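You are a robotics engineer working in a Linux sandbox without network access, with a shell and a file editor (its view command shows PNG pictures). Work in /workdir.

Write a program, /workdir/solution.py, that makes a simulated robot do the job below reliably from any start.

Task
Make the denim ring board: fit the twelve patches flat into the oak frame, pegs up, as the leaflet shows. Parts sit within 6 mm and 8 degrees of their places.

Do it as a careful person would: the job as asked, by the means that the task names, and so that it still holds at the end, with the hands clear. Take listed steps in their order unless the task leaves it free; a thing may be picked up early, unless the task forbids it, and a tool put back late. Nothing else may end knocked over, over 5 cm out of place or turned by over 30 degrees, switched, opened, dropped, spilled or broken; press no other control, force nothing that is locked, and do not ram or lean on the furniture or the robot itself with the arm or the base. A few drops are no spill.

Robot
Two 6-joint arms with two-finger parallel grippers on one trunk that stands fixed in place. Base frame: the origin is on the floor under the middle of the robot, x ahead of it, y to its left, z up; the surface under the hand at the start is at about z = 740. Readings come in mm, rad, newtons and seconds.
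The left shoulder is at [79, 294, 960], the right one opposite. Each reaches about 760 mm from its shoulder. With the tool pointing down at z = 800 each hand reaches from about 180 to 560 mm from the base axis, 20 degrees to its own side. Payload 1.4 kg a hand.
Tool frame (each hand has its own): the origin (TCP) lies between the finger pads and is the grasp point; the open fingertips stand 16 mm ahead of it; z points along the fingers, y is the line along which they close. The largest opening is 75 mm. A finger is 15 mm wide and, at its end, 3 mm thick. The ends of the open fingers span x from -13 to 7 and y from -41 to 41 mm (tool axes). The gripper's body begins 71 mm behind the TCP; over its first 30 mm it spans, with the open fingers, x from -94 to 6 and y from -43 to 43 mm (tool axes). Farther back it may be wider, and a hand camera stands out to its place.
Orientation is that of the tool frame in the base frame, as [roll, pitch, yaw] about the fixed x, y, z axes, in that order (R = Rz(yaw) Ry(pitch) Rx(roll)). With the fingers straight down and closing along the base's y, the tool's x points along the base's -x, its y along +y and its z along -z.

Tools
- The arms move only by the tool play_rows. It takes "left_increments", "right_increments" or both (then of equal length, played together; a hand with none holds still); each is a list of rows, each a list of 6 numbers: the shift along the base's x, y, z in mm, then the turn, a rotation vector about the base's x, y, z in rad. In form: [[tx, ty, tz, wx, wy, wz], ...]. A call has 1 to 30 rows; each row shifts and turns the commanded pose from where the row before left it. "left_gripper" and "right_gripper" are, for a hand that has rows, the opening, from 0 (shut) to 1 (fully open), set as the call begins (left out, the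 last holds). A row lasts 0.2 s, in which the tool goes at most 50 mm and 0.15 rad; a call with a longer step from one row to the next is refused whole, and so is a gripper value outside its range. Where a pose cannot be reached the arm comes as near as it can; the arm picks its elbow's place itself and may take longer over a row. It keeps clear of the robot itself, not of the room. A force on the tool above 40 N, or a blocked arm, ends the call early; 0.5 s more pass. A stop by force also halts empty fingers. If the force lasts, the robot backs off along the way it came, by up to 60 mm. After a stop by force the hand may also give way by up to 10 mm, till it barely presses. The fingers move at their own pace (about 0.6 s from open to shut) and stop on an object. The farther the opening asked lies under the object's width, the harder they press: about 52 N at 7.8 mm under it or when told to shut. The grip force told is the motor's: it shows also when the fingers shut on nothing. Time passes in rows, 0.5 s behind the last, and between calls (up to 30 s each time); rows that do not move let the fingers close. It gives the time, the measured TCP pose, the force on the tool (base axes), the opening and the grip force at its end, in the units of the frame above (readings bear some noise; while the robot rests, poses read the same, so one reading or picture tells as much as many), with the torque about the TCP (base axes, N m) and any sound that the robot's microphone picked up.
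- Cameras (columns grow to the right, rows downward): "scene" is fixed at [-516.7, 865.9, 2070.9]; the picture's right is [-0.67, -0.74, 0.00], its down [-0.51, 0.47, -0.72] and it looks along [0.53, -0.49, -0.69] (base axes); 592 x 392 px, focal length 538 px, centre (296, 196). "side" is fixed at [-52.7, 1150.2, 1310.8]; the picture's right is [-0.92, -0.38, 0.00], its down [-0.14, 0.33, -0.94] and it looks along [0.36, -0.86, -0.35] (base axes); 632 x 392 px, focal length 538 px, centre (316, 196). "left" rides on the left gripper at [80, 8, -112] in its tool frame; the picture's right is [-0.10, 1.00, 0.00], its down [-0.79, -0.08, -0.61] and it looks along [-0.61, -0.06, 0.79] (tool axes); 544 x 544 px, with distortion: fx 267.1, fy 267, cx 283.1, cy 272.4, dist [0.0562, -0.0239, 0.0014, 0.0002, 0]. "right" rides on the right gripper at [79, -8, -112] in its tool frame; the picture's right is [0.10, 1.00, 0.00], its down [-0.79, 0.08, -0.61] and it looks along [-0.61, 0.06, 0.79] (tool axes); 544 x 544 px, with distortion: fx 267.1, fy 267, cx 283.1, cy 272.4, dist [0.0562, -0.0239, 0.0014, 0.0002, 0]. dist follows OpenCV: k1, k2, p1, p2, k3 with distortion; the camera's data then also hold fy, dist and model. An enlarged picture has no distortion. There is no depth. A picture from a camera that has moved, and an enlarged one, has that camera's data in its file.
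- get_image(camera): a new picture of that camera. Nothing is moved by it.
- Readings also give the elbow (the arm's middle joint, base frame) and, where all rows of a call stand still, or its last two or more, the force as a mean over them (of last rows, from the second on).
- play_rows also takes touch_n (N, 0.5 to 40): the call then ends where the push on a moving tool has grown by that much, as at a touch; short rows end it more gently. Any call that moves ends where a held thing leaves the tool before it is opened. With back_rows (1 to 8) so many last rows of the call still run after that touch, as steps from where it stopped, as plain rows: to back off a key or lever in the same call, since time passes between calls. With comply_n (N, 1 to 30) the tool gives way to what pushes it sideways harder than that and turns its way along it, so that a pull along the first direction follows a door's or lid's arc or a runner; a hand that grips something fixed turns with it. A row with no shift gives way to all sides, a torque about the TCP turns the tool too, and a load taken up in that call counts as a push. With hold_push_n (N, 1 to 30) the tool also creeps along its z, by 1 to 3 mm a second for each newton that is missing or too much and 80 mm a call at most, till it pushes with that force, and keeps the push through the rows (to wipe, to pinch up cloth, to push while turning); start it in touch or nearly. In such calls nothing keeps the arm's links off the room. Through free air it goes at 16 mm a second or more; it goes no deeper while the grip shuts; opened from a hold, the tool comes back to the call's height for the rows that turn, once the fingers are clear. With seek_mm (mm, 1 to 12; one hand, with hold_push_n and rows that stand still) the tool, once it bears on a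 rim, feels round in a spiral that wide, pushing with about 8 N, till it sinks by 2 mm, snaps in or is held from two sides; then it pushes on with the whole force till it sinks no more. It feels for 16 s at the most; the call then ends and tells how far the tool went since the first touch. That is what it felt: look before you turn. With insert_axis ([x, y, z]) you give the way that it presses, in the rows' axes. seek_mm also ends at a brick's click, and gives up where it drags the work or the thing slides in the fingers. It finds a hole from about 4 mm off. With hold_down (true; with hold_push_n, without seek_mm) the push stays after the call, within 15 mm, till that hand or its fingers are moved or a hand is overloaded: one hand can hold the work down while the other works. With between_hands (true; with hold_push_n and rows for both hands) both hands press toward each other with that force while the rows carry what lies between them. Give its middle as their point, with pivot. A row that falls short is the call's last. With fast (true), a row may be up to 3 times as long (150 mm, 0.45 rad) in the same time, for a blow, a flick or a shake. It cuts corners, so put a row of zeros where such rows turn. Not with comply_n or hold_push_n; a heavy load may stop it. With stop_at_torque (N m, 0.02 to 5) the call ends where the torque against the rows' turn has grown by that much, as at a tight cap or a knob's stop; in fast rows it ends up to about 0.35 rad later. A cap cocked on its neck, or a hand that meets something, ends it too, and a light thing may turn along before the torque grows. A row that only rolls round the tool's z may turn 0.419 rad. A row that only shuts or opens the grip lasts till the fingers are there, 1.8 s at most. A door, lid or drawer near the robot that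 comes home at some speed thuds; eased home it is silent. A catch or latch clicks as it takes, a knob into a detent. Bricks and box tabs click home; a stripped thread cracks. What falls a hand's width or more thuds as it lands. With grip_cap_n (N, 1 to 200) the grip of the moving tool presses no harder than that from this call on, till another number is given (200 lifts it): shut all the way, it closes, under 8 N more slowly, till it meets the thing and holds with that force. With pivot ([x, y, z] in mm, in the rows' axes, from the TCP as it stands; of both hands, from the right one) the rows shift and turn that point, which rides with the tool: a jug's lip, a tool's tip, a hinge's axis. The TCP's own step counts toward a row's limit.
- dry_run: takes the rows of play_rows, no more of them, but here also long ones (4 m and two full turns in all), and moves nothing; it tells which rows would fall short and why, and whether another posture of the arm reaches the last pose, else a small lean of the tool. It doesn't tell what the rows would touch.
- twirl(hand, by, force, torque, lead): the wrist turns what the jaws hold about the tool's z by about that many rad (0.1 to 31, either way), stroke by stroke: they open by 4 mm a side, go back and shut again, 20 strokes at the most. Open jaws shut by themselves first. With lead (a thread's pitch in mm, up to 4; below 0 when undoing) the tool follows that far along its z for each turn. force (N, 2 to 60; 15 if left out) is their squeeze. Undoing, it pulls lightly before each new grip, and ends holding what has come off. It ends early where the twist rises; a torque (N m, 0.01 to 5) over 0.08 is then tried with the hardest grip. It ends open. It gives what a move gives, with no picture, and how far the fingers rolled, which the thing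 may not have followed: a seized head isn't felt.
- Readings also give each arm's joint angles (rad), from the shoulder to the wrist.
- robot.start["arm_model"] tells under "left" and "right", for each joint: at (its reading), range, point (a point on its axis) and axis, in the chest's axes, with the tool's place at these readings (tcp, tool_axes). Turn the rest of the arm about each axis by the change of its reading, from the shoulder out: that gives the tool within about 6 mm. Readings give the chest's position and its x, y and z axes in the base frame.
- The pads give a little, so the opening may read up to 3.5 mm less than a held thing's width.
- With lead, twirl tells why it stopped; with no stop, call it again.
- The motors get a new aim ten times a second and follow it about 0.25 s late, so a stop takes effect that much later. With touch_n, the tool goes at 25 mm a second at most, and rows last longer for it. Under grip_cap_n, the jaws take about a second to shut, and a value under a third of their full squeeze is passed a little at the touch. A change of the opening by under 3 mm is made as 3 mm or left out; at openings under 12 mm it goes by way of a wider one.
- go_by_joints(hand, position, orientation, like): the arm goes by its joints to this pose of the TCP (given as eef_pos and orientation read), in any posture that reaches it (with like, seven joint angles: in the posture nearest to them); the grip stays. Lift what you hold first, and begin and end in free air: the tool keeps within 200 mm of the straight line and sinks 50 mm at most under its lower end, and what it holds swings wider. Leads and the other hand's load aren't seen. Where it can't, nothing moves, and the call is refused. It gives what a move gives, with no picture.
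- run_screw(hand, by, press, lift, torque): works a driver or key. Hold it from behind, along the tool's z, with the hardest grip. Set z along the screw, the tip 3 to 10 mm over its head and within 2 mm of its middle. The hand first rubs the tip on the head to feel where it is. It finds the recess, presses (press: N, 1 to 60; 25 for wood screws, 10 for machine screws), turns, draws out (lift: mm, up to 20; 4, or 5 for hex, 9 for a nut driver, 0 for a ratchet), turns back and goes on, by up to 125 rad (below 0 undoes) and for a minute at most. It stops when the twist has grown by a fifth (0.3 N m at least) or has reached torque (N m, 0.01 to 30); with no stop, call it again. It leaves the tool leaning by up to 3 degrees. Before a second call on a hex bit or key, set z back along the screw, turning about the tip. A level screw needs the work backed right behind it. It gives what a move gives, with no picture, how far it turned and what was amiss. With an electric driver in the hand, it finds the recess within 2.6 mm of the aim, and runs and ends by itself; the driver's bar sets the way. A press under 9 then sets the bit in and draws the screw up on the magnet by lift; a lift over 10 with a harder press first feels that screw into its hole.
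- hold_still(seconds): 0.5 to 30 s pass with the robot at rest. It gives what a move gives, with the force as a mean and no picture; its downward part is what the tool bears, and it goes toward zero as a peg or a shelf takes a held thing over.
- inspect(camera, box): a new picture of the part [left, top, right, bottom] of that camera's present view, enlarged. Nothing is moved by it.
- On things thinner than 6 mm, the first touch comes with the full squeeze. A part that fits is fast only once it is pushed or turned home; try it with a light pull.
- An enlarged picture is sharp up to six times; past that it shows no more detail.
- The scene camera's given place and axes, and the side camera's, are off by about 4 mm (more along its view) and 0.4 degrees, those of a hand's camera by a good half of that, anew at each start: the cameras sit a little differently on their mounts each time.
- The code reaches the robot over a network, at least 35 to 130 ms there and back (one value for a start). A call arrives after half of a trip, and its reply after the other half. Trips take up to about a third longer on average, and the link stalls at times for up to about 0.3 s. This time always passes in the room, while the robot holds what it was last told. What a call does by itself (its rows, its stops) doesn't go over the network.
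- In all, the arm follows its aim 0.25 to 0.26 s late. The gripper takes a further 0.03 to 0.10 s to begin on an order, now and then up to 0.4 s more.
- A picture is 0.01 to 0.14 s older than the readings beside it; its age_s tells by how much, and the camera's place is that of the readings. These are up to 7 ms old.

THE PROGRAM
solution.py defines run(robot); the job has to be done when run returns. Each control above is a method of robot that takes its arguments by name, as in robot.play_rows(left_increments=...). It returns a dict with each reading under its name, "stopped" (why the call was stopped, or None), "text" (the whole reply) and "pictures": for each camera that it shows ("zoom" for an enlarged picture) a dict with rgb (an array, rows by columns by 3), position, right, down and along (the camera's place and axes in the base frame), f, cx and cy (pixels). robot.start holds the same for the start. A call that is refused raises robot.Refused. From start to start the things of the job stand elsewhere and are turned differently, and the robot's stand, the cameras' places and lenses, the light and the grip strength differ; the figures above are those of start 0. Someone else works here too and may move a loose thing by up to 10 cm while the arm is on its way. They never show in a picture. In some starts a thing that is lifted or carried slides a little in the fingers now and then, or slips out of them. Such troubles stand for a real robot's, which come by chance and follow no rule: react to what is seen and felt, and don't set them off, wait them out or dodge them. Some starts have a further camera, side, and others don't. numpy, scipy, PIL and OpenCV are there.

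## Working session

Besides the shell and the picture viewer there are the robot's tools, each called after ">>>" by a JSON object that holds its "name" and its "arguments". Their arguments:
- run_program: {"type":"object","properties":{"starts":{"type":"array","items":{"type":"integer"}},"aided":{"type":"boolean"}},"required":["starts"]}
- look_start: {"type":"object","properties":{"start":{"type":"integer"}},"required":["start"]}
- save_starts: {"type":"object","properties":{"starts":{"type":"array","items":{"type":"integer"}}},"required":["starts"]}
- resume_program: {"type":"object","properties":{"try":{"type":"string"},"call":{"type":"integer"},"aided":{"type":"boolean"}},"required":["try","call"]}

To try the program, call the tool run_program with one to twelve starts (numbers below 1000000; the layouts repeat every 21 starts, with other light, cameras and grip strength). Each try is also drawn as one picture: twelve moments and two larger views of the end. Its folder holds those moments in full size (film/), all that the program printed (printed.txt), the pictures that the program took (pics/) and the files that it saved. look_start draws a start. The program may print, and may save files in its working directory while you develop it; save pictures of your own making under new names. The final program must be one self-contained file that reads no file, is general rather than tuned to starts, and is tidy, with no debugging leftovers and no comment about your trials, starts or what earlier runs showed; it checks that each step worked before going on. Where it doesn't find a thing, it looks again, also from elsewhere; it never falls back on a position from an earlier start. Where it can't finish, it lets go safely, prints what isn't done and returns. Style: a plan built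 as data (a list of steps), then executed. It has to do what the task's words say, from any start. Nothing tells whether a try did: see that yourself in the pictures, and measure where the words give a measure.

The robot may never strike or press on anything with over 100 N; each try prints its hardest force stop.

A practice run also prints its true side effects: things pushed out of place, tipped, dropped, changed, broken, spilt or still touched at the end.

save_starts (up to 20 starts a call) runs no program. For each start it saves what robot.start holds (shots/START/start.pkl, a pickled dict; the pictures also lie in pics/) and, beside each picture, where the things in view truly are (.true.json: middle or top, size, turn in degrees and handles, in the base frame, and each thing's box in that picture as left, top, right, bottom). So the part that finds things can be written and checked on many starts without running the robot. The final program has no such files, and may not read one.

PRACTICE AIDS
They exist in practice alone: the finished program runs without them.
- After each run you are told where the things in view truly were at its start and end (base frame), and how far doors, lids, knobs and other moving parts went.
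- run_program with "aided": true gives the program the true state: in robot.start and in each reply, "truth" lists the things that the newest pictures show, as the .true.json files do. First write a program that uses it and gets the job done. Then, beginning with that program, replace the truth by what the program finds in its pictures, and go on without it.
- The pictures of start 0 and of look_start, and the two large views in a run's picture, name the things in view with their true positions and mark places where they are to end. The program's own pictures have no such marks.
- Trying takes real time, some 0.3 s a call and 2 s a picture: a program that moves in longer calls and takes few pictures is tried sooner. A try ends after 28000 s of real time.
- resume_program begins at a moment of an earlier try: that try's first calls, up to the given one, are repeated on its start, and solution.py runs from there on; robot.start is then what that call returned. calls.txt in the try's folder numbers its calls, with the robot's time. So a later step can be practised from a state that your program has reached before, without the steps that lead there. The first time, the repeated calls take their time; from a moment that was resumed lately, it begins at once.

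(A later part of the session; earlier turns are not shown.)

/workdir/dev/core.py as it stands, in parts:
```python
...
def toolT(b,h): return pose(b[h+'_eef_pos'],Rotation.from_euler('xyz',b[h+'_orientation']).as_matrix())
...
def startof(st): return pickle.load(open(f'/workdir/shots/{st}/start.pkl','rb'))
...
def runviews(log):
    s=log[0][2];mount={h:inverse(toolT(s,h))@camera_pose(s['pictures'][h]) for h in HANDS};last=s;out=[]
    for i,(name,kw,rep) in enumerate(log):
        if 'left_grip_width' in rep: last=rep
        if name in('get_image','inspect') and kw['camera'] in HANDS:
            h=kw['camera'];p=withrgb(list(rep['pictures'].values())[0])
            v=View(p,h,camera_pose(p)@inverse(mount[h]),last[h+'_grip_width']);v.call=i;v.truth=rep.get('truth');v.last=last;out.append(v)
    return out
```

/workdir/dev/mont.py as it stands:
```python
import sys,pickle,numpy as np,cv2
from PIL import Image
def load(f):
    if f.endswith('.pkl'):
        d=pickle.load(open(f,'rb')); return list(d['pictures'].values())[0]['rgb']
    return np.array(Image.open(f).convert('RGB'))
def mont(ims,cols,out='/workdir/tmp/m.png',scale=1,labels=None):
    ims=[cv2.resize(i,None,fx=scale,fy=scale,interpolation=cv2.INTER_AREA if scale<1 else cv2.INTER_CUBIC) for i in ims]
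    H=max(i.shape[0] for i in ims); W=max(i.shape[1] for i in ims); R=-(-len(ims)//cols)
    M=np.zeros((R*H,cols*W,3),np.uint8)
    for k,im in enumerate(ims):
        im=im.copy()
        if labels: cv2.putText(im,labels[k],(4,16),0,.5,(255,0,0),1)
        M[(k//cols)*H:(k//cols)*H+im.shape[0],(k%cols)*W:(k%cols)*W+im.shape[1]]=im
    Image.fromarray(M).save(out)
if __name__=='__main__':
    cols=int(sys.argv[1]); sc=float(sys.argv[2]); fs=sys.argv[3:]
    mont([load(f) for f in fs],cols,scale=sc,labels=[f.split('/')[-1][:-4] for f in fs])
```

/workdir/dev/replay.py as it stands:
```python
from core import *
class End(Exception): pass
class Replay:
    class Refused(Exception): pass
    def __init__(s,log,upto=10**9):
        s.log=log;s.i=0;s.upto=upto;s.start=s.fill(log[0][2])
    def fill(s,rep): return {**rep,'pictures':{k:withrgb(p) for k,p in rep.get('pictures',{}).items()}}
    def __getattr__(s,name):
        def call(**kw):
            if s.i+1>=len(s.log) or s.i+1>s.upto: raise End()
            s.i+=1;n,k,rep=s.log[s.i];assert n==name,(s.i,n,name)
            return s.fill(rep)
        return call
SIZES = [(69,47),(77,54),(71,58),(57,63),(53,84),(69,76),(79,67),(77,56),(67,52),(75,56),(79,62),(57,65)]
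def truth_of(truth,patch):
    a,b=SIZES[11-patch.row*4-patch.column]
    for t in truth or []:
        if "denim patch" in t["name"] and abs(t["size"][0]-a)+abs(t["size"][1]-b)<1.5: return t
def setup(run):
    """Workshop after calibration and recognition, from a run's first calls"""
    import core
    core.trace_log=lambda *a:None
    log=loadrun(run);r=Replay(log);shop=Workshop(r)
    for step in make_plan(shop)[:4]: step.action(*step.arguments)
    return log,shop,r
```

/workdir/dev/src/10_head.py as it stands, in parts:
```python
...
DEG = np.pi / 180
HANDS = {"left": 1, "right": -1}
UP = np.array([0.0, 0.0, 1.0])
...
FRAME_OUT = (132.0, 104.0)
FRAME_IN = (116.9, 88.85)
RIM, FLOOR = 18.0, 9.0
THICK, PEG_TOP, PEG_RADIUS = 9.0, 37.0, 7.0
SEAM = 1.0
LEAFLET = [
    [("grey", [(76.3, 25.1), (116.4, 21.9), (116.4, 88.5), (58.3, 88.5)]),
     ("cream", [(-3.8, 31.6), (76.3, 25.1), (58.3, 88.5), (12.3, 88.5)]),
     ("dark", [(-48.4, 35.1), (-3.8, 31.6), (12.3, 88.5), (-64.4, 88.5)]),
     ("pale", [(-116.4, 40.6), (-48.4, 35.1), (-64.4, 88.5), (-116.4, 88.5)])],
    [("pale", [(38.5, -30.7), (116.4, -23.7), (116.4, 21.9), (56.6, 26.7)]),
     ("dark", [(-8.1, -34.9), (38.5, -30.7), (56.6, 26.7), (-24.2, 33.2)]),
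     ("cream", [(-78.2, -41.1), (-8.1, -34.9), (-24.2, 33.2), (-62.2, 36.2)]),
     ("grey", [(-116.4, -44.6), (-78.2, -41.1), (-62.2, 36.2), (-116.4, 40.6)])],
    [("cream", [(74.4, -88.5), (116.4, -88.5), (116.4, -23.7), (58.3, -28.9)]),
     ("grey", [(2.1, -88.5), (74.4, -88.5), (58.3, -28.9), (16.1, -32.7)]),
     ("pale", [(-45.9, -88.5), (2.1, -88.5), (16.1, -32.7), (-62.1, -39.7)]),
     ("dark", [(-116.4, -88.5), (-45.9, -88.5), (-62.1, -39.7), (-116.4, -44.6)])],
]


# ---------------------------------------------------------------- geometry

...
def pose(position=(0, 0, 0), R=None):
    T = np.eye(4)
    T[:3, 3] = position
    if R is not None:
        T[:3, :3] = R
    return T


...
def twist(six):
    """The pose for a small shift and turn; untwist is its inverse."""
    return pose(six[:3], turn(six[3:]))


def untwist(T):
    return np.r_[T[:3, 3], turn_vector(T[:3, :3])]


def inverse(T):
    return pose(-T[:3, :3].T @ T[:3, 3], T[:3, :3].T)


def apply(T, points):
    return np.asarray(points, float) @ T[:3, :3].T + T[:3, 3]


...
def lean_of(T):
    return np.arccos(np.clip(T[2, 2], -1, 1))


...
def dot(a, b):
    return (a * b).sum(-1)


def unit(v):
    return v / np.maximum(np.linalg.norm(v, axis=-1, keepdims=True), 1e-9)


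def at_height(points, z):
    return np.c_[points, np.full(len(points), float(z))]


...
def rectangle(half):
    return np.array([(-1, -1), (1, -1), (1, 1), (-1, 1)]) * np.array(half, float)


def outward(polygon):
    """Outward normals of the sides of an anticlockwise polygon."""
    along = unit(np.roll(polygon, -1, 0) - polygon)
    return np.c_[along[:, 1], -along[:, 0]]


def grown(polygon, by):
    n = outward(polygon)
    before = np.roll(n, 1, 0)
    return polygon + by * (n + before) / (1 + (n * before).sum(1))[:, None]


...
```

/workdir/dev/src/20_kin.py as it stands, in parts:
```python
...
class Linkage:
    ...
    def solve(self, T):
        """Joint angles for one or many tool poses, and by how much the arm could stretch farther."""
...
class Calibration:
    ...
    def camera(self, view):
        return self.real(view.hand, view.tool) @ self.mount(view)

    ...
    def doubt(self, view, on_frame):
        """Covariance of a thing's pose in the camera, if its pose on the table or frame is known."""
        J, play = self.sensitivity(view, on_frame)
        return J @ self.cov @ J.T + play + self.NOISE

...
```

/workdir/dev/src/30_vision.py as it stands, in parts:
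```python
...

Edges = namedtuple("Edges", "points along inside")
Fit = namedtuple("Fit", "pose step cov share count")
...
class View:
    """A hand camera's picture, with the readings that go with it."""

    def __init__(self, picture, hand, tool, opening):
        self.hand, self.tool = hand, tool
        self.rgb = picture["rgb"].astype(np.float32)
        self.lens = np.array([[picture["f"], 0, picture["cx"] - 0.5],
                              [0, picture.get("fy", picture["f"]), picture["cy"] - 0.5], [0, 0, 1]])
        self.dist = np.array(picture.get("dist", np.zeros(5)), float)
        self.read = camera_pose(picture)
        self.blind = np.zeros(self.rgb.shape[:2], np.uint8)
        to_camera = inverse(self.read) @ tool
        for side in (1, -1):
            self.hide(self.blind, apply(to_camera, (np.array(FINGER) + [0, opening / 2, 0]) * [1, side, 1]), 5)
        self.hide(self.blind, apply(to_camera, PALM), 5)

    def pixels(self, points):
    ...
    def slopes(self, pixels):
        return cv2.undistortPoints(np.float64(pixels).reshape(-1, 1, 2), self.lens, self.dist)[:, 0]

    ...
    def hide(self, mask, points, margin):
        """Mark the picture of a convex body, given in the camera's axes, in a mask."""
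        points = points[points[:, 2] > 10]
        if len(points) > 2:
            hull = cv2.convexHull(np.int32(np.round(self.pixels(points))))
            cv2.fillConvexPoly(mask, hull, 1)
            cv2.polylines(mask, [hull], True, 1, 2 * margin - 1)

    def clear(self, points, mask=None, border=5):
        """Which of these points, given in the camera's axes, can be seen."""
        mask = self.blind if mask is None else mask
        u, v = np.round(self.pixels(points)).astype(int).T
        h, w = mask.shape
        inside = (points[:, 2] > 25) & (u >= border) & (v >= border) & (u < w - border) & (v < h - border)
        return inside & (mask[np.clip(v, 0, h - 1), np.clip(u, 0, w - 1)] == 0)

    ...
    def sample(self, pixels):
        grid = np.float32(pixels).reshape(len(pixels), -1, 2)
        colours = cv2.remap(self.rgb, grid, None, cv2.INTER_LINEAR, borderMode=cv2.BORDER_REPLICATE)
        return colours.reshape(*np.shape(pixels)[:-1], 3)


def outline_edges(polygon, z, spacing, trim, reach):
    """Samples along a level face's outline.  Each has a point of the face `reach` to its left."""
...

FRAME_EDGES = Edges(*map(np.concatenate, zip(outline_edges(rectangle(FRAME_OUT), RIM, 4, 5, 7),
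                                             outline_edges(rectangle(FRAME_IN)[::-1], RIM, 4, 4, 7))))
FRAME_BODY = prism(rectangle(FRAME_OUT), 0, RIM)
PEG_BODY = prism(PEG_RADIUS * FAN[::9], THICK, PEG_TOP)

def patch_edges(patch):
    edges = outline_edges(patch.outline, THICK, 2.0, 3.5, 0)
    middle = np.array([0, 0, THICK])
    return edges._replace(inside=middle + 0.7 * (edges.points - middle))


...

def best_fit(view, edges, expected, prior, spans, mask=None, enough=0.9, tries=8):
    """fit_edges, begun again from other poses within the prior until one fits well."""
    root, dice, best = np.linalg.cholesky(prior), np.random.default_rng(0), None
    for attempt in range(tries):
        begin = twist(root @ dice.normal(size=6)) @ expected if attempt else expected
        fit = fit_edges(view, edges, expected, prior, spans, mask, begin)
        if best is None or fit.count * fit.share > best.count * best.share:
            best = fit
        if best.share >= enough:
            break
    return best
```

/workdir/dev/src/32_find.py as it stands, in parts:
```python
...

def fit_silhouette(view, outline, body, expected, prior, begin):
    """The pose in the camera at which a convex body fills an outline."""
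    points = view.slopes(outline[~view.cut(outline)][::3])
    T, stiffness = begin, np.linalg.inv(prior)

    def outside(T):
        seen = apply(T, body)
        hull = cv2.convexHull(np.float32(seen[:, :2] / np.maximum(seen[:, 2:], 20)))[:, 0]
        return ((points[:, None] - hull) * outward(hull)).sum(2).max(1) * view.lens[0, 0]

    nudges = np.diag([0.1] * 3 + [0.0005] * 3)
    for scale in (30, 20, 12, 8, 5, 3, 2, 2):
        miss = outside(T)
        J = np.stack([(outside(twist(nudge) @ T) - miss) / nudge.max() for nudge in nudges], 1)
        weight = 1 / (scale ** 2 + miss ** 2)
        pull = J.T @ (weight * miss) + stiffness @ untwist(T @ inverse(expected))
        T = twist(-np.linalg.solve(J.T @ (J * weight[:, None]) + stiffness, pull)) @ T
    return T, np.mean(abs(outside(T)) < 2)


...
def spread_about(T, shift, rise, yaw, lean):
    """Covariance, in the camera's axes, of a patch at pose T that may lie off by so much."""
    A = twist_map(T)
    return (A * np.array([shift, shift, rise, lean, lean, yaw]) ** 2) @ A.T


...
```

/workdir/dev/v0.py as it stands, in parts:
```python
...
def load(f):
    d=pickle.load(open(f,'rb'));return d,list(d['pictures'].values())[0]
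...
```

View /workdir/tmp/m.png

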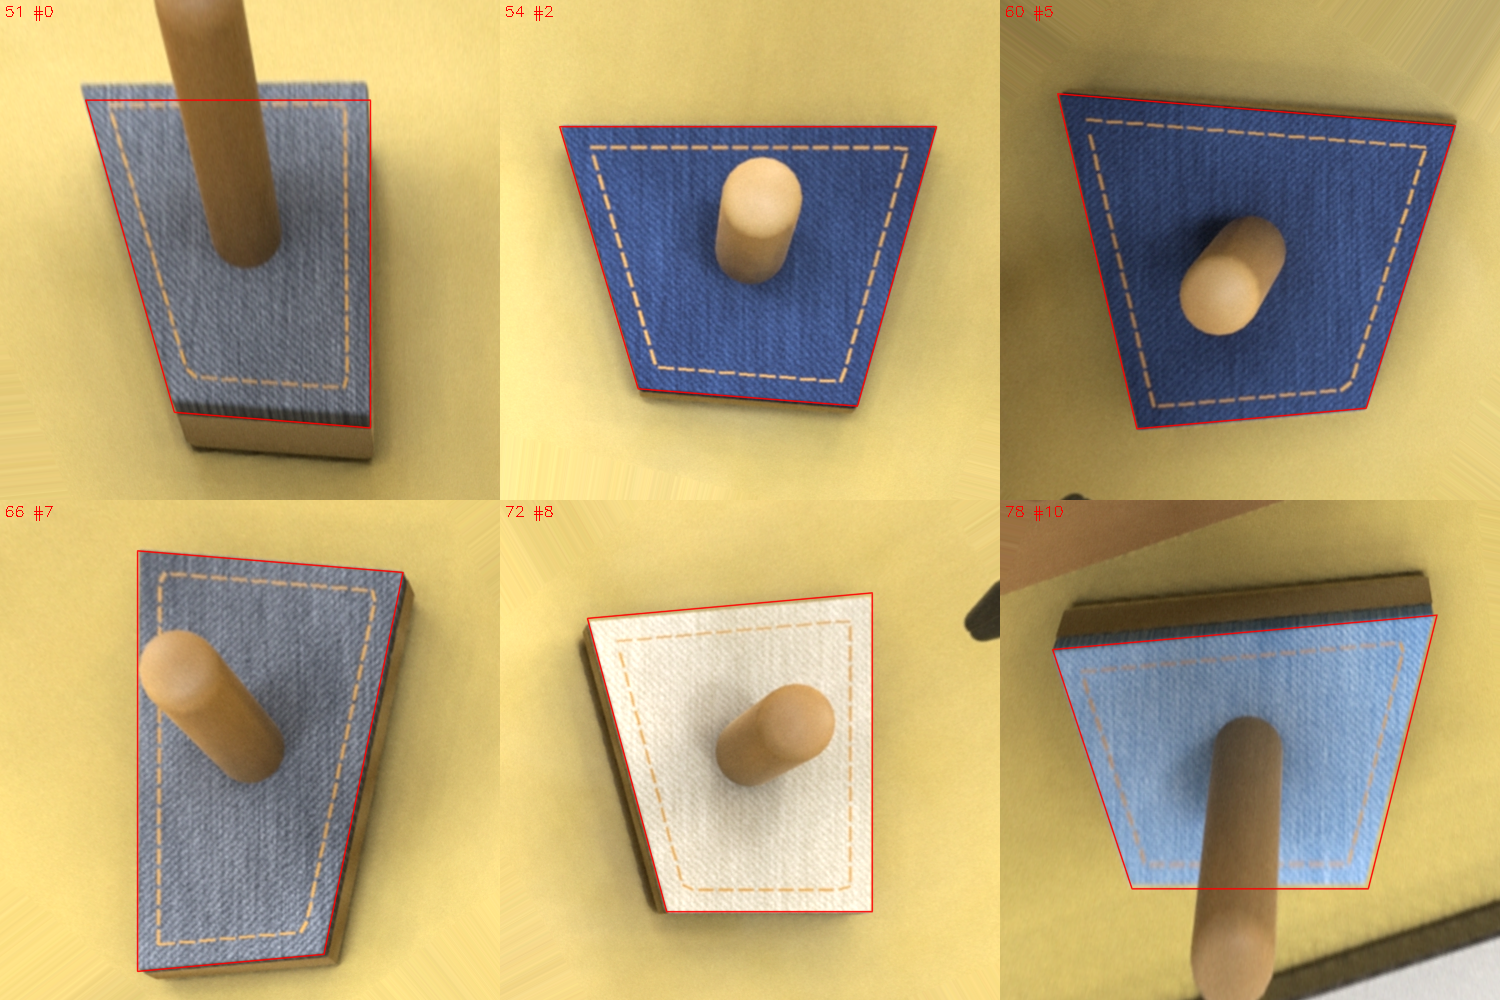

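```bash
cd /workdir/dev; python3 - <<'EOF'
import re
s=open('src/30_vision.py').read()
a=s.index('def patch_edges');
new='''def search_lines(view, T, edges, span, length, mask):
    """Colours across each edge sample that can be seen, averaged along the edge.

    Gives the samples, their pixels, the lines' directions, the steps along them (in pixels of
    the plain picture), the colours at these steps and the colour of the face.
    """
    seen = view.clear(apply(T, edges.points), mask) & view.clear(apply(T, edges.inside), mask, 2)
    if seen.sum() < 12:
        return None
    points = edges.points[seen]
    centre = view.pixels(apply(T, points))
    along = unit(view.pixels(apply(T, points + 0.5 * edges.along[seen])) - centre) * view.zoom
    across = np.c_[-along[:, 1], along[:, 0]]
    beside = along[:, None] * np.arange(-length, length + 0.1, 1 / np.ceil(view.zoom / 2))[:, None]
    steps = np.arange(-span - 3, span + 3.1, 0.5 / np.ceil(view.zoom / 2))
    strip = view.sample(centre[:, None, None] + across[:, None, None] * steps[:, None, None] + beside[:, None]).mean(2)
    own = view.sample(view.pixels(apply(T, edges.inside[seen]))[:, None] + beside).mean(1)
    return points, centre, across, steps, strip, own[:, None]


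def strongest(signal, worth, steps):
    """On each line, where the signal has its worthiest peak, and its height there."""
    peak = np.zeros_like(signal, bool)
    peak[:, 1:-1] = (signal[:, 1:-1] >= signal[:, :-2]) & (signal[:, 1:-1] > signal[:, 2:])
    peak &= abs(steps) < steps[-1] - 2.4
    best = np.where(peak, worth, -1)[:, 1:-1].argmax(1) + 1
    rows = np.arange(len(signal))
    a, b, c = (signal[rows, best + k] for k in (-1, 0, 1))
    between_steps = np.clip(0.5 * (a - c) / np.minimum(a - 2 * b + c, -1e-9), -1, 1)
    return steps[best] + (steps[1] - steps[0]) * between_steps, b * peak[rows, best]


def unlike(strip, own):
    return np.linalg.norm(strip - own, axis=2) / (np.linalg.norm(own, axis=2) + 40)


def find_border(steps, strip, own, span):
    """Where the face's colour ends: the first step away from it counts most."""
    change, pitch = unlike(strip, own), steps[1] - steps[0]
    slope = gaussian_filter1d(change, max(0.8, span / 4) / pitch, axis=1, order=1, mode="nearest") / pitch
    return strongest(slope, slope * np.exp(-0.5 * (steps / span) ** 2 - change / 0.5), steps)


def find_stitch(steps, strip, own, span):
    """Where a thin orange line runs with the face's own cloth on both sides."""
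    def warmth(colours):
        return (colours[..., 0] - colours[..., 2]) / (colours[..., 0] + colours[..., 2] + 40)

    pitch = steps[1] - steps[0]
    line = gaussian_filter1d(warmth(strip) - warmth(own), 0.3 / pitch, axis=1, mode="nearest")
    flanks = [np.roll(line, side * round(1.4 / pitch), 1) for side in (1, -1)]
    ridge = line - (flanks[0] + flanks[1]) / 2
    alike = np.exp(-(flanks[0] - flanks[1]) ** 2 / 0.06 ** 2 - (flanks[0] + flanks[1]) ** 2 / 0.3 ** 2)
    where, height = strongest(ridge, ridge * alike * np.exp(-0.3 * (steps / span) ** 2), steps)
    return where, height * alike[np.arange(len(where)), abs(steps - where[:, None]).argmin(1)]


def fit_edges(view, edges, expected, prior, spans, mask=None, begin=None):
    """The pose in the camera at which the edges meet the picture, given a Gaussian prior on it."""
    T, stiffness = expected if begin is None else begin, np.linalg.inv(prior)
    finder, length, sharpness = (find_stitch, 3, 0.4) if edges.stitched else (find_border, 2, 0.8)

    def misses(seen):
        return dot(view.pixels(seen) - centre, across) / view.zoom ** 2 - found

    for span in spans:
        lines = search_lines(view, T, edges, span, length, mask)
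        if lines is None:
            return Fit(expected, np.zeros(6), prior, 0.0, 0)
        points, centre, across, steps, strip, own = lines
        found, contrast = finder(steps, strip, own, span)
        for scale in (span, span / 2, span / 4):
            seen = apply(T, points)
            miss = misses(seen)
            pull = np.stack([misses(seen + 0.01 * e) - miss for e in np.eye(3)], 1) / 0.01
            J = np.c_[pull, np.cross(seen, pull)]
            weight = np.clip(contrast / 0.03, 0, 1) / (1 + (miss / max(scale, 0.75 * sharpness)) ** 2) ** 2
            weight /= max(sharpness, span / 4) ** 2
            normal = J.T @ (J * weight[:, None]) + stiffness
            T = twist(-np.linalg.solve(normal, J.T @ (weight * miss) + stiffness @ untwist(T @ inverse(expected)))) @ T
    good = (abs(misses(apply(T, points))) < sharpness) & (contrast > 0.012)
    return Fit(T, untwist(T @ inverse(expected)), np.linalg.inv(normal), good.mean(), int(good.sum()))


'''
b=s.index('def best_fit')
s=s[:a]+'''def stitch_edges(patch):
    edges = outline_edges(grown(patch.outline, -STITCH), THICK, 2.0, 4, 0)
    middle = np.array([0, 0, THICK])
    return edges._replace(inside=middle + 0.7 * (edges.points - middle), stitched=True)


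'''+new+s[b:]
s=s.replace('Edges = namedtuple("Edges", "points along inside")','Edges = namedtuple("Edges", "points along inside stitched", defaults=[False])')
s=s.replace('''FRAME_EDGES = Edges(*map(np.concatenate, zip(outline_edges(rectangle(FRAME_OUT), RIM, 4, 5, 7),
                                             outline_edges(rectangle(FRAME_IN)[::-1], RIM, 4, 4, 7))))''','''FRAME_EDGES = Edges(*map(np.concatenate, zip(outline_edges(rectangle(FRAME_OUT), RIM, 4, 5, 7)[:3],
                                             outline_edges(rectangle(FRAME_IN)[::-1], RIM, 4, 4, 7))))''')
s=s.replace('''    def __init__(self, picture, hand, tool, opening):
        self.hand, self.tool = hand, tool
''','''    def __init__(self, picture, hand, tool, opening, zoom=1.0):
        self.hand, self.tool, self.zoom = hand, tool, zoom
''')
s=s.replace("hull, 1)\n            cv2.polylines(mask, [hull], True, 1, 2 * margin - 1)","hull, 1)\n            cv2.polylines(mask, [hull], True, 1, round((2 * margin - 1) * self.zoom))")
open('src/30_vision.py','w').write(s)
s=open('src/10_head.py').read()
s=s.replace("SEAM = 1.0","SEAM, STITCH = 1.0, 4.2")
open('src/10_head.py','w').write(s)
s=open('src/32_find.py').read()
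s=s.replace("patch_edges(patch)","stitch_edges(patch)")
open('src/32_find.py','w').write(s)
s=open('core.py').read()
s=s.replace("last[h+'_grip_width']);v.call","last[h+'_grip_width'],p['f']/s['pictures'][h]['f']);v.call")
open('core.py','w').write(s)
EOF
cat > t15.py <<'EOF'
from replay import *
import time
log,shop,r=setup('009_start10');cal=shop.calibration
V={v.call:v for v in runviews(log)}
out=pickle.load(open('/workdir/tmp/z.pk','rb'));rng=np.random.default_rng(1);res=[]
for c,k,T,cam in out:
    v=V[c];p=shop.patches[k];prior=spread_about(T,4,3,4*DEG,2*DEG)
    mask=v.blind.copy();v.hide(mask,apply(T,PEG_BODY),1.5)
    f=best_fit(v,stitch_edges(p),T,prior,(8,5,3,2,1.5),mask,.9)
    W=cam@f.pose;ok=0;t0=time.time()
    for n in range(10):
        E=twist(np.linalg.cholesky(prior)@rng.normal(size=6)*1.3)@f.pose
        g=fit_edges(v,stitch_edges(p),E,prior,(10,6,3,2,1.5),mask);ok+=np.linalg.norm(g.pose[:3,3]-f.pose[:3,3])<2
    ray=unit(W[:3,3]+9*UP-cam[:3,3]);d=np.linalg.norm(f.pose[:3,3])
    print(c,k,p.colour,'zoom %.1f'%v.zoom,'share %.2f'%f.share,f.count,'z %.1f'%(W[2,3]-cal.table),'scale%% %.2f'%(-(W[2,3]-cal.table)/ray[2]/d*100),'lean %.1f'%(lean_of(W)/DEG),'elev %.0f'%(-np.arcsin(ray[2])/DEG),'ok',ok,'%.2f'%((time.time()-t0)/10))
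    res.append((c,k,f.pose,cam))
pickle.dump(res,open('/workdir/tmp/z2.pk','wb'))
EOF
python3 t15.py
```

```text
51 0 grey zoom 3.9 share 1.00 80 z 2.6 scale% 2.08 lean 0.2 elev 32 ok 9 0.03
54 2 dark zoom 3.9 share 1.00 85 z -1.8 scale% -0.81 lean 0.6 elev 69 ok 10 0.04
57 2 dark zoom 3.9 share 1.00 86 z -1.1 scale% -0.49 lean 0.8 elev 69 ok 9 0.03
60 5 dark zoom 3.9 share 1.00 107 z -4.2 scale% -1.92 lean 0.2 elev 70 ok 9 0.04
63 5 dark zoom 3.9 share 1.00 106 z -4.1 scale% -1.86 lean 0.4 elev 69 ok 9 0.04
66 7 grey zoom 3.9 share 1.00 91 z 0.3 scale% 0.17 lean 0.3 elev 54 ok 10 0.04
69 7 grey zoom 3.9 share 1.00 94 z 0.8 scale% 0.41 lean 0.3 elev 54 ok 10 0.04
72 8 cream zoom 3.9 share 1.00 79 z -1.9 scale% -0.87 lean 1.3 elev 69 ok 9 0.04
75 8 cream zoom 3.9 share 1.00 80 z -0.7 scale% -0.33 lean 1.1 elev 68 ok 8 0.04
78 10 pale zoom 3.9 share 1.00 81 z 0.4 scale% 0.32 lean 0.7 elev 36 ok 10 0.04
82 1 cream zoom 3.9 share 1.00 89 z -0.8 scale% -0.36 lean 1.2 elev 65 ok 8 0.05
85 1 cream zoom 3.9 share 1.00 94 z -1.4 scale% -0.68 lean 1.4 elev 67 ok 10 0.04
88 3 pale zoom 3.9 share 1.00 74 z -2.3 scale% -1.07 lean 1.5 elev 65 ok 8 0.03
91 3 pale zoom 3.9 share 1.00 79 z -2.8 scale% -1.28 lean 1.7 elev 67 ok 9 0.03
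94 4 pale zoom 3.9 share 1.00 88 z -0.2 scale% -0.10 lean 2.6 elev 71 ok 9 0.04
97 4 pale zoom 3.9 share 1.00 91 z -0.7 scale% -0.33 lean 2.6 elev 71 ok 9 0.04
100 6 cream zoom 3.9 share 1.00 96 z -1.9 scale% -0.87 lean 1.1 elev 71 ok 9 0.03
103 6 cream zoom 3.9 share 1.00 98 z -0.6 scale% -0.26 lean 0.5 elev 70 ok 9 0.04
106 9 grey zoom 3.9 share 1.00 81 z -1.0 scale% -0.56 lean 0.3 elev 49 ok 10 0.04
109 9 grey zoom 3.9 share 1.00 82 z 4.6 scale% 2.99 lean 0.6 elev 41 ok 10 0.04
112 11 dark zoom 3.9 share 1.00 75 z -2.6 scale% -1.18 lean 2.0 elev 71 ok 7 0.04
115 11 dark zoom 3.9 share 1.00 77 z -3.0 scale% -1.40 lean 1.8 elev 71 ok 9 0.03
```

```bash
cd /workdir/dev; cat > t16.py <<'EOF'
from replay import *
from scipy.optimize import least_squares
log,shop,r=setup('009_start10');cal=shop.calibration
V={v.call:v for v in runviews(log)}
out=pickle.load(open('/workdir/tmp/z2.pk','rb'));D=[]
def side_of(poly,P): return ((P[:,None,:2]-poly)*outward(poly)).sum(2).argmax(1)
for c,k,T,cam in out:
    v=V[c];p=shop.patches[k];mask=v.blind.copy();v.hide(mask,apply(T,PEG_BODY),2)
    pts,cen,acr,steps,strip,own=search_lines(v,T,stitch_edges(p),1.5,3,mask);f,ct=find_stitch(steps,strip,own,1.5)
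    rays=at_height(v.slopes(cen+acr*f[:,None]),1);sd=side_of(grown(p.outline,-STITCH),pts)
    e=outline_edges(p.outline,THICK,2,4,2)
    pts,cen,acr,steps,strip,own=search_lines(v,T,e,1,3,mask)
    ch=unlike(strip,own);pitch=steps[1]-steps[0]
    sl=gaussian_filter1d(ch,.3/pitch,axis=1,order=1);f,ct=strongest(sl,sl,steps)
    s2=side_of(p.outline,pts);eye=inverse(T)[:2,3];far=((eye-p.outline)*outward(p.outline)).sum(1)<-5
    m=far[s2]
    D.append((k,T,cam,rays,sd,at_height(v.slopes((cen+acr*f[:,None])[m]),1),s2[m]))
def cells(x):
    W,H=x[:2];h=x[2:6].reshape(2,2);s=x[6:24].reshape(3,3,2)
    hl=[(0,H),*h,(0,-H)]  # y=a x+b
    out=[]
    for r in range(3):
        vl=[(0,W),*s[r],(0,-W)] # x=a y+b
        def X(hh,vv):
            y=(hh[0]*vv[1]+hh[1])/(1-hh[0]*vv[0]);return (vv[0]*y+vv[1],y)
        for c in range(4): out.append(np.array([X(hl[r+1],vl[c+1]),X(hl[r+1],vl[c]),X(hl[r],vl[c]),X(hl[r],vl[c+1])]))
    return out
C0=[np.array(c[1]) for row in LEAFLET for c in row]
x0=least_squares(lambda x:(np.array(cells(x))-C0).ravel(),np.r_[116,88,0,30,0,-30,np.tile([0,60,0,0,0,-60],3)].astype(float)).x
def parts(x):
    C=cells(x);d,g=x[24:26];R=[];P=[];O=[]
    for n,(k,T,cam,rays,sd,r2,s2) in enumerate(D):
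        Tn=T@twist(x[26+6*n:32+6*n]);I=inverse(Tn);cell=C[k]-shop.patches[k].home;N=outward(cell)
        def dist(rays,sd):
            w=rays@I[:3,:3].T;q=I[:2,3]+w[:,:2]*((THICK-I[2,3])/w[:,2])[:,None];return ((q-cell[sd])*N[sd]).sum(1)
        R.append(dist(rays,sd)+d);O.append(dist(r2,s2)+g);W=cam@Tn
        P+=[W[0,2]/(.4*DEG),W[1,2]/(.4*DEG),(W[2,3]-cal.table)/1.5]
    sz=np.array([np.ptp(grown(C[k],-g),axis=0)-SIZES[11-k] for k in range(12)])
    return R,O,np.array(P),sz
def res(x):
    R,O,P,sz=parts(x)
    return np.r_[np.concatenate(R)/.25,np.concatenate(O)/.4,P,sz.ravel()/.3,(x[:2]-x0[:2])/2]
s=least_squares(res,np.r_[x0,4.7,.5,np.zeros(6*len(D))],loss='soft_l1',x_scale='jac');x=s.x
R,O,P,sz=parts(x);np.set_printoptions(precision=3)
print('W H',x[:2],'stitch inset from cell',x[24],'gap/2',x[25]);print(x[2:24]);print('rms',np.concatenate(R).std(),np.median(abs(np.concatenate(O))));np.set_printoptions(precision=2)
print(sz.T);print((P.reshape(-1,3)*[.4,.4,1.5]).T)
for k,c in enumerate(cells(x)): print(k,np.round(c,1).tolist(),abs(c-C0[k]).max().round(2))
pickle.dump(x[:26],open('/workdir/tmp/shape.pk','wb'))
EOF
python3 t16.py
```

```text
W H [117.198  88.517] stitch inset from cell 5.0156120357146925 gap/2 0.6773501616418961
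[ -0.08   31.137   0.09  -34.308  -0.285  83.799   0.283 -12.998  -0.3   -38.094   0.315  48.267  -0.236 -16.281   0.207 -70.057  -0.269  50.895   0.255  24.496  -0.331 -76.043]
rms 0.0339477354333253 0.05009954057993682
[[ 0.03 -0.03 -0.12 -0.01  0.02 -0.01 -0.05  0.13 -0.04  0.03  0.11 -0.13]
 [ 0.33  0.07 -0.34  0.07 -0.05 -0.38  0.08 -0.06  0.39  0.12  0.23  0.13]]
[[ 0.14 -0.05 -0.23  0.21  0.01 -0.06 -0.17 -0.06 -0.15  0.02  0.04 -0.08 -0.07  0.03  0.04 -0.06  0.04  0.08 -0.22 -0.78  0.08 -0.02]
 [ 0.02  0.01 -0.1  -0.12  0.16  0.29  0.07 -0.06 -0.1  -0.   -0.01 -0.02 -0.03 -0.07 -0.01 -0.   -0.12  0.05  0.06  0.01  0.06 -0.16]
 [ 3.27  1.21  1.58 -1.62 -1.52  1.22  2.06  0.37  0.58  0.48 -0.51 -0.44 -0.59 -0.05 -0.23  0.25  0.1   0.34 -0.25  6.06  0.02  0.3 ]]
0 [[76.7, 25.0], [117.2, 21.8], [117.2, 88.5], [58.6, 88.5]] 0.8
1 [[-4.1, 31.5], [76.7, 25.0], [58.6, 88.5], [12.1, 88.5]] 0.38
2 [[-48.6, 35.0], [-4.1, 31.5], [12.1, 88.5], [-64.6, 88.5]] 0.29
3 [[-117.2, 40.5], [-48.6, 35.0], [-64.6, 88.5], [-117.2, 88.5]] 0.8
4 [[38.5, -30.8], [117.2, -23.7], [117.2, 21.8], [56.7, 26.6]] 0.8
5 [[-8.0, -35.0], [38.5, -30.8], [56.7, 26.6], [-24.1, 33.1]] 0.14
6 [[-78.6, -41.4], [-8.0, -35.0], [-24.1, 33.1], [-62.6, 36.1]] 0.44
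7 [[-117.2, -44.9], [-78.6, -41.4], [-62.6, 36.1], [-117.2, 40.5]] 0.8
8 [[74.7, -88.5], [117.2, -88.5], [117.2, -23.7], [58.7, -29.0]] 0.8
9 [[1.9, -88.5], [74.7, -88.5], [58.7, -29.0], [16.1, -32.8]] 0.4
10 [[-46.7, -88.5], [1.9, -88.5], [16.1, -32.8], [-62.8, -40.0]] 0.81
11 [[-117.2, -88.5], [-46.7, -88.5], [-62.8, -40.0], [-117.2, -44.9]] 0.81
```

```bash
cd /workdir/dev; cat > t17.py <<'EOF'
from replay import *
from scipy.optimize import least_squares
for run in ('009_start10','008_start9'):
  log,shop,r=setup(run);cal=shop.calibration;D=[]
  for v in shop.views:
    exp=inverse(cal.camera(v))@cal.frame
    f=fit_edges(v,FRAME_EDGES,exp,cal.doubt(v,True)*4,(3,2,2))
    if f.share<.85 or f.count<300: continue
    pts,cen,acr,steps,strip,own=search_lines(v,f.pose,FRAME_EDGES,2,2,None);fo,ct=find_border(steps,strip,own,2)
    m=(ct>.03)&(abs(fo)<1.2);D.append((v,f.pose,pts[m],cen[m],acr[m],fo[m]))
  def res(x):
    R=[]
    for n,(v,T,p,cen,acr,fo) in enumerate(D):
        p=p.copy()
        for ax,val,d in((0,FRAME_OUT[0],x[0]),(1,FRAME_OUT[1],-x[0]),(0,FRAME_IN[0],x[1]),(1,FRAME_IN[1],x[2])):
            m=abs(abs(p[:,ax])-val)<1e-6;p[m,ax]+=np.sign(p[m,ax])*d
        R.append(dot(v.pixels(apply(T@twist(x[4+6*n:10+6*n]),p))-cen,acr)-fo+x[3])
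    return np.concatenate(R)
  s=least_squares(res,np.zeros(4+6*len(D)),loss='soft_l1',f_scale=.2,x_scale='jac');print(run,len(D),'aspect',s.x[0],'in',s.x[1:3]+FRAME_IN,'bias px',s.x[3],np.median(abs(s.fun)))
EOF
python3 t17.py
```

```text
009_start10 14 aspect 0.03543960677214157 in [117.45  89.25] bias px 0.1422339258406675 0.0976225344964677
008_start9 13 aspect -0.013148642518250767 in [117.22  89.11] bias px 0.08681686250732186 0.10231367141037277
```

```bash
cd /workdir/dev; python3 - <<'EOF'
s=open('src/10_head.py').read()
a=s.index('LEAFLET = [');b=s.index('# ---------------------------------------------------------------- geometry')
s=s[:a]+'''LEAFLET = [
    [("grey", [(76.7, 25.0), (117.2, 21.75), (117.2, 88.5), (58.6, 88.5)]),
     ("cream", [(-4.1, 31.45), (76.7, 25.0), (58.6, 88.5), (12.05, 88.5)]),
     ("dark", [(-48.6, 35.0), (-4.1, 31.45), (12.05, 88.5), (-64.65, 88.5)]),
     ("pale", [(-117.2, 40.5), (-48.6, 35.0), (-64.65, 88.5), (-117.2, 88.5)])],
    [("pale", [(38.55, -30.8), (117.2, -23.7), (117.2, 21.75), (56.65, 26.6)]),
     ("dark", [(-8.0, -35.0), (38.55, -30.8), (56.65, 26.6), (-24.1, 33.05)]),
     ("cream", [(-78.6, -41.4), (-8.0, -35.0), (-24.1, 33.05), (-62.6, 36.15)]),
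     ("grey", [(-117.2, -44.9), (-78.6, -41.4), (-62.6, 36.15), (-117.2, 40.5)])],
    [("cream", [(74.7, -88.5), (117.2, -88.5), (117.2, -23.7), (58.7, -29.0)]),
     ("grey", [(1.9, -88.5), (74.7, -88.5), (58.7, -29.0), (16.1, -32.85)]),
     ("pale", [(-46.75, -88.5), (1.9, -88.5), (16.1, -32.85), (-62.8, -40.0)]),
     ("dark", [(-117.2, -88.5), (-46.75, -88.5), (-62.8, -40.0), (-117.2, -44.9)])],
]


'''+s[b:]
s=s.replace("SEAM, STITCH = 1.0, 4.2","SEAM, STITCH = 1.36, 4.33").replace("FRAME_IN = (116.9, 88.85)","FRAME_IN = (117.2, 89.0)")
open('src/10_head.py','w').write(s)
EOF
cat > t18.py <<'EOF'
from replay import *
ims=[];lab=[]
for st in range(8):
  s=startof(st)
  for h in HANDS:
    p=s['pictures'][h];T=toolT(s,h);v=View(p,h,T,75.1);M=inverse(v.read)@T
    if st<4: print(st,h,inverse(M)[:3,3],p['f'],p['cx'],p['cy'])
    row=[]
    for side in (1,-1):
        u=v.pixels(apply(M,(4,side*(s[h+'_grip_width']/2+1.5),16)));x,y=np.int32(np.round(u))
        c=cv2.resize(p['rgb'][y-14:y+22,x-14:x+14],None,fx=6,fy=6,interpolation=cv2.INTER_CUBIC).copy()
        cv2.circle(c,(int((u[0]-x+14.5)*6),int((u[1]-y+14.5)*6)),3,(255,0,0),-1);row.append(c)
    ims.append(np.hstack(row));lab.append(f'{st}{h[0]}')
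mont(ims,4,labels=lab)
EOF
python3 t18.py
```

```text
0 left [  79.39    7.4  -112.13] 267.1 283.1 272.4
0 right [  79.46   -8.95 -111.85] 267.1 283.1 272.4
1 left [  78.91    7.65 -112.04] 267.1 283.1 272.4
1 right [  79.51   -9.07 -111.51] 267.1 283.1 272.4
2 left [  79.5     7.38 -112.36] 267.1 283.1 272.4
2 right [  79.19   -8.64 -111.61] 267.1 283.1 272.4
3 left [  78.96    7.44 -112.26] 267.1 283.1 272.4
3 right [  79.36   -9.24 -111.85] 267.1 283.1 272.4
```

View /workdir/tmp/m.png

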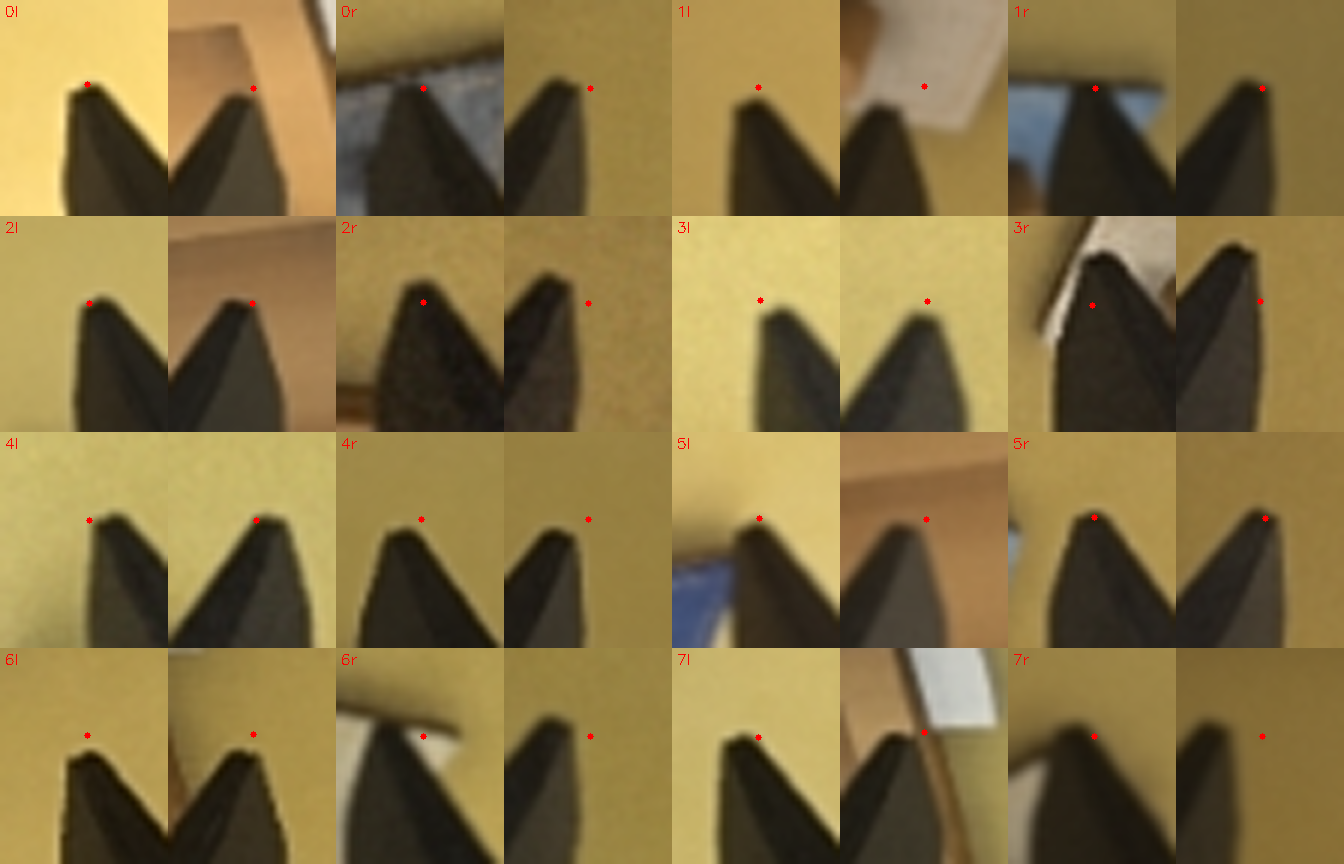

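```bash
cd /workdir/dev; python3 - <<'EOF'
s=open('src/32_find.py').read()
a=s.index('def fit_silhouette')
s=s[:a]+'''def camera_shift(views):
    """How far a camera sits from its given place, in the tool's axes, by where the fingertips show.

    The views have one opening.  The fingers are what stays dark in all of them.
    """
    view, steps = views[0], np.arange(-16, 20, 0.25)
    mount = inverse(view.tool) @ view.read
    normal, pull = np.eye(3) / 100, np.zeros(3)
    for side in (1, -1):
        tip = (np.array(FINGERTIP) + (0, view.opening / 2, 0)) * (1, side, 1)
        window = view.pixels(apply(inverse(mount), tip)) + np.stack(np.meshgrid(steps, steps), -1)
        light = np.max([other.sample(window).sum(2) for other in views], 0)
        labels = cv2.connectedComponents(np.uint8(light < np.mean(np.percentile(light, (5, 70)))))[1]
        finger = window[labels == labels[-1, light[-1].argmin()]]
        end = finger[finger[:, 1] < finger[:, 1].min() + 3].mean(0)
        ray = unit(mount[:3, :3] @ [*view.slopes(end)[0], 1])
        across = np.eye(3) - np.outer(ray, ray)
        normal += across
        pull += across @ (tip - mount[:3, 3])
    return np.linalg.solve(normal, pull)


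'''+s[a:]
open('src/32_find.py','w').write(s)
s=open('src/30_vision.py').read()
s=s.replace("PALM = ","FINGERTIP = (3.0, 0.5, 16.0)\nPALM = ",1).replace("self.hand, self.tool, self.zoom = hand, tool, zoom","self.hand, self.tool, self.opening, self.zoom = hand, tool, opening, zoom")
open('src/30_vision.py','w').write(s)
EOF
cat > t19.py <<'EOF'
from replay import *
import core
for tip in ((3,.5,16),(3,1,16),(3,1.5,16)):
  core.FINGERTIP=tip;R=[]
  for st in range(20):
    s=startof(st)
    for h in HANDS:
        T=toolT(s,h);v=View(s['pictures'][h],h,T,s[h+'_grip_width']);d=camera_shift([v]);M=inverse(T)@v.read
        R.append(np.r_[d,M[:3,:3].T@d])
  R=np.array(R);ok=abs(R).max(1)<9;print(tip,ok.sum(),np.median(R[ok],0),R[ok].mean(0),R[ok].std(0))
print(R[:,3:].T)
EOF
python3 t19.py
```

```text
(3, 0.5, 16) 30 [-3.74  0.99  5.17  1.16  0.18  6.75] [-3.94  1.01  4.92  1.01  0.2   6.37] [1.64 1.9  2.65 1.64 1.74 2.57]
(3, 1, 16) 36 [-3.58  1.33  4.2   1.16  0.47  5.58] [-3.48  1.09  3.91  1.08  0.44  5.28] [1.85 1.75 2.63 1.57 1.79 2.65]
(3, 1.5, 16) 38 [-2.8   1.34  2.91  1.02  0.69  4.07] [-2.78  1.    2.67  0.98  0.65  3.87] [1.89 1.77 2.65 1.62 1.76 2.73]
[[ 0.62 -1.69  2.19  1.43  0.31  1.62 -0.55  0.67 -1.52  2.16  1.51  0.28  3.79  5.4   1.71  3.25  0.11  1.69  0.34  3.31 -1.21  2.18  3.58  0.5  -2.49  1.89 -0.19  0.97  0.27  1.98  1.06  1.97
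  -2.48  2.52 -1.73  1.29  0.06  1.52 -0.06  0.95]
 [-0.79  0.45 -2.26  1.14 -0.36  1.29 -1.61  3.97 -0.01 -1.27 -0.92  0.34 -0.95  3.74  3.78  0.51  2.3   2.97  0.75  1.09 -2.54  1.65 -1.14 -2.26  2.26  0.62  1.51  1.2  -0.25  3.53 -2.9   1.73
  -0.19  0.58  0.59  1.21  2.05  1.46 -0.68  1.44]
 [ 3.64 15.67  7.1  -0.7   5.13  6.58  4.89  6.19  2.76  3.1   4.01  1.59 14.39 -6.12  2.19  4.91  1.04  2.67  5.11  1.57  0.08  5.17  6.36  5.6   3.75  4.17  7.24  8.34  5.55  4.76  5.27  0.87
   8.86  3.21  2.15  4.12  3.37  2.74  3.15  6.74]]
```

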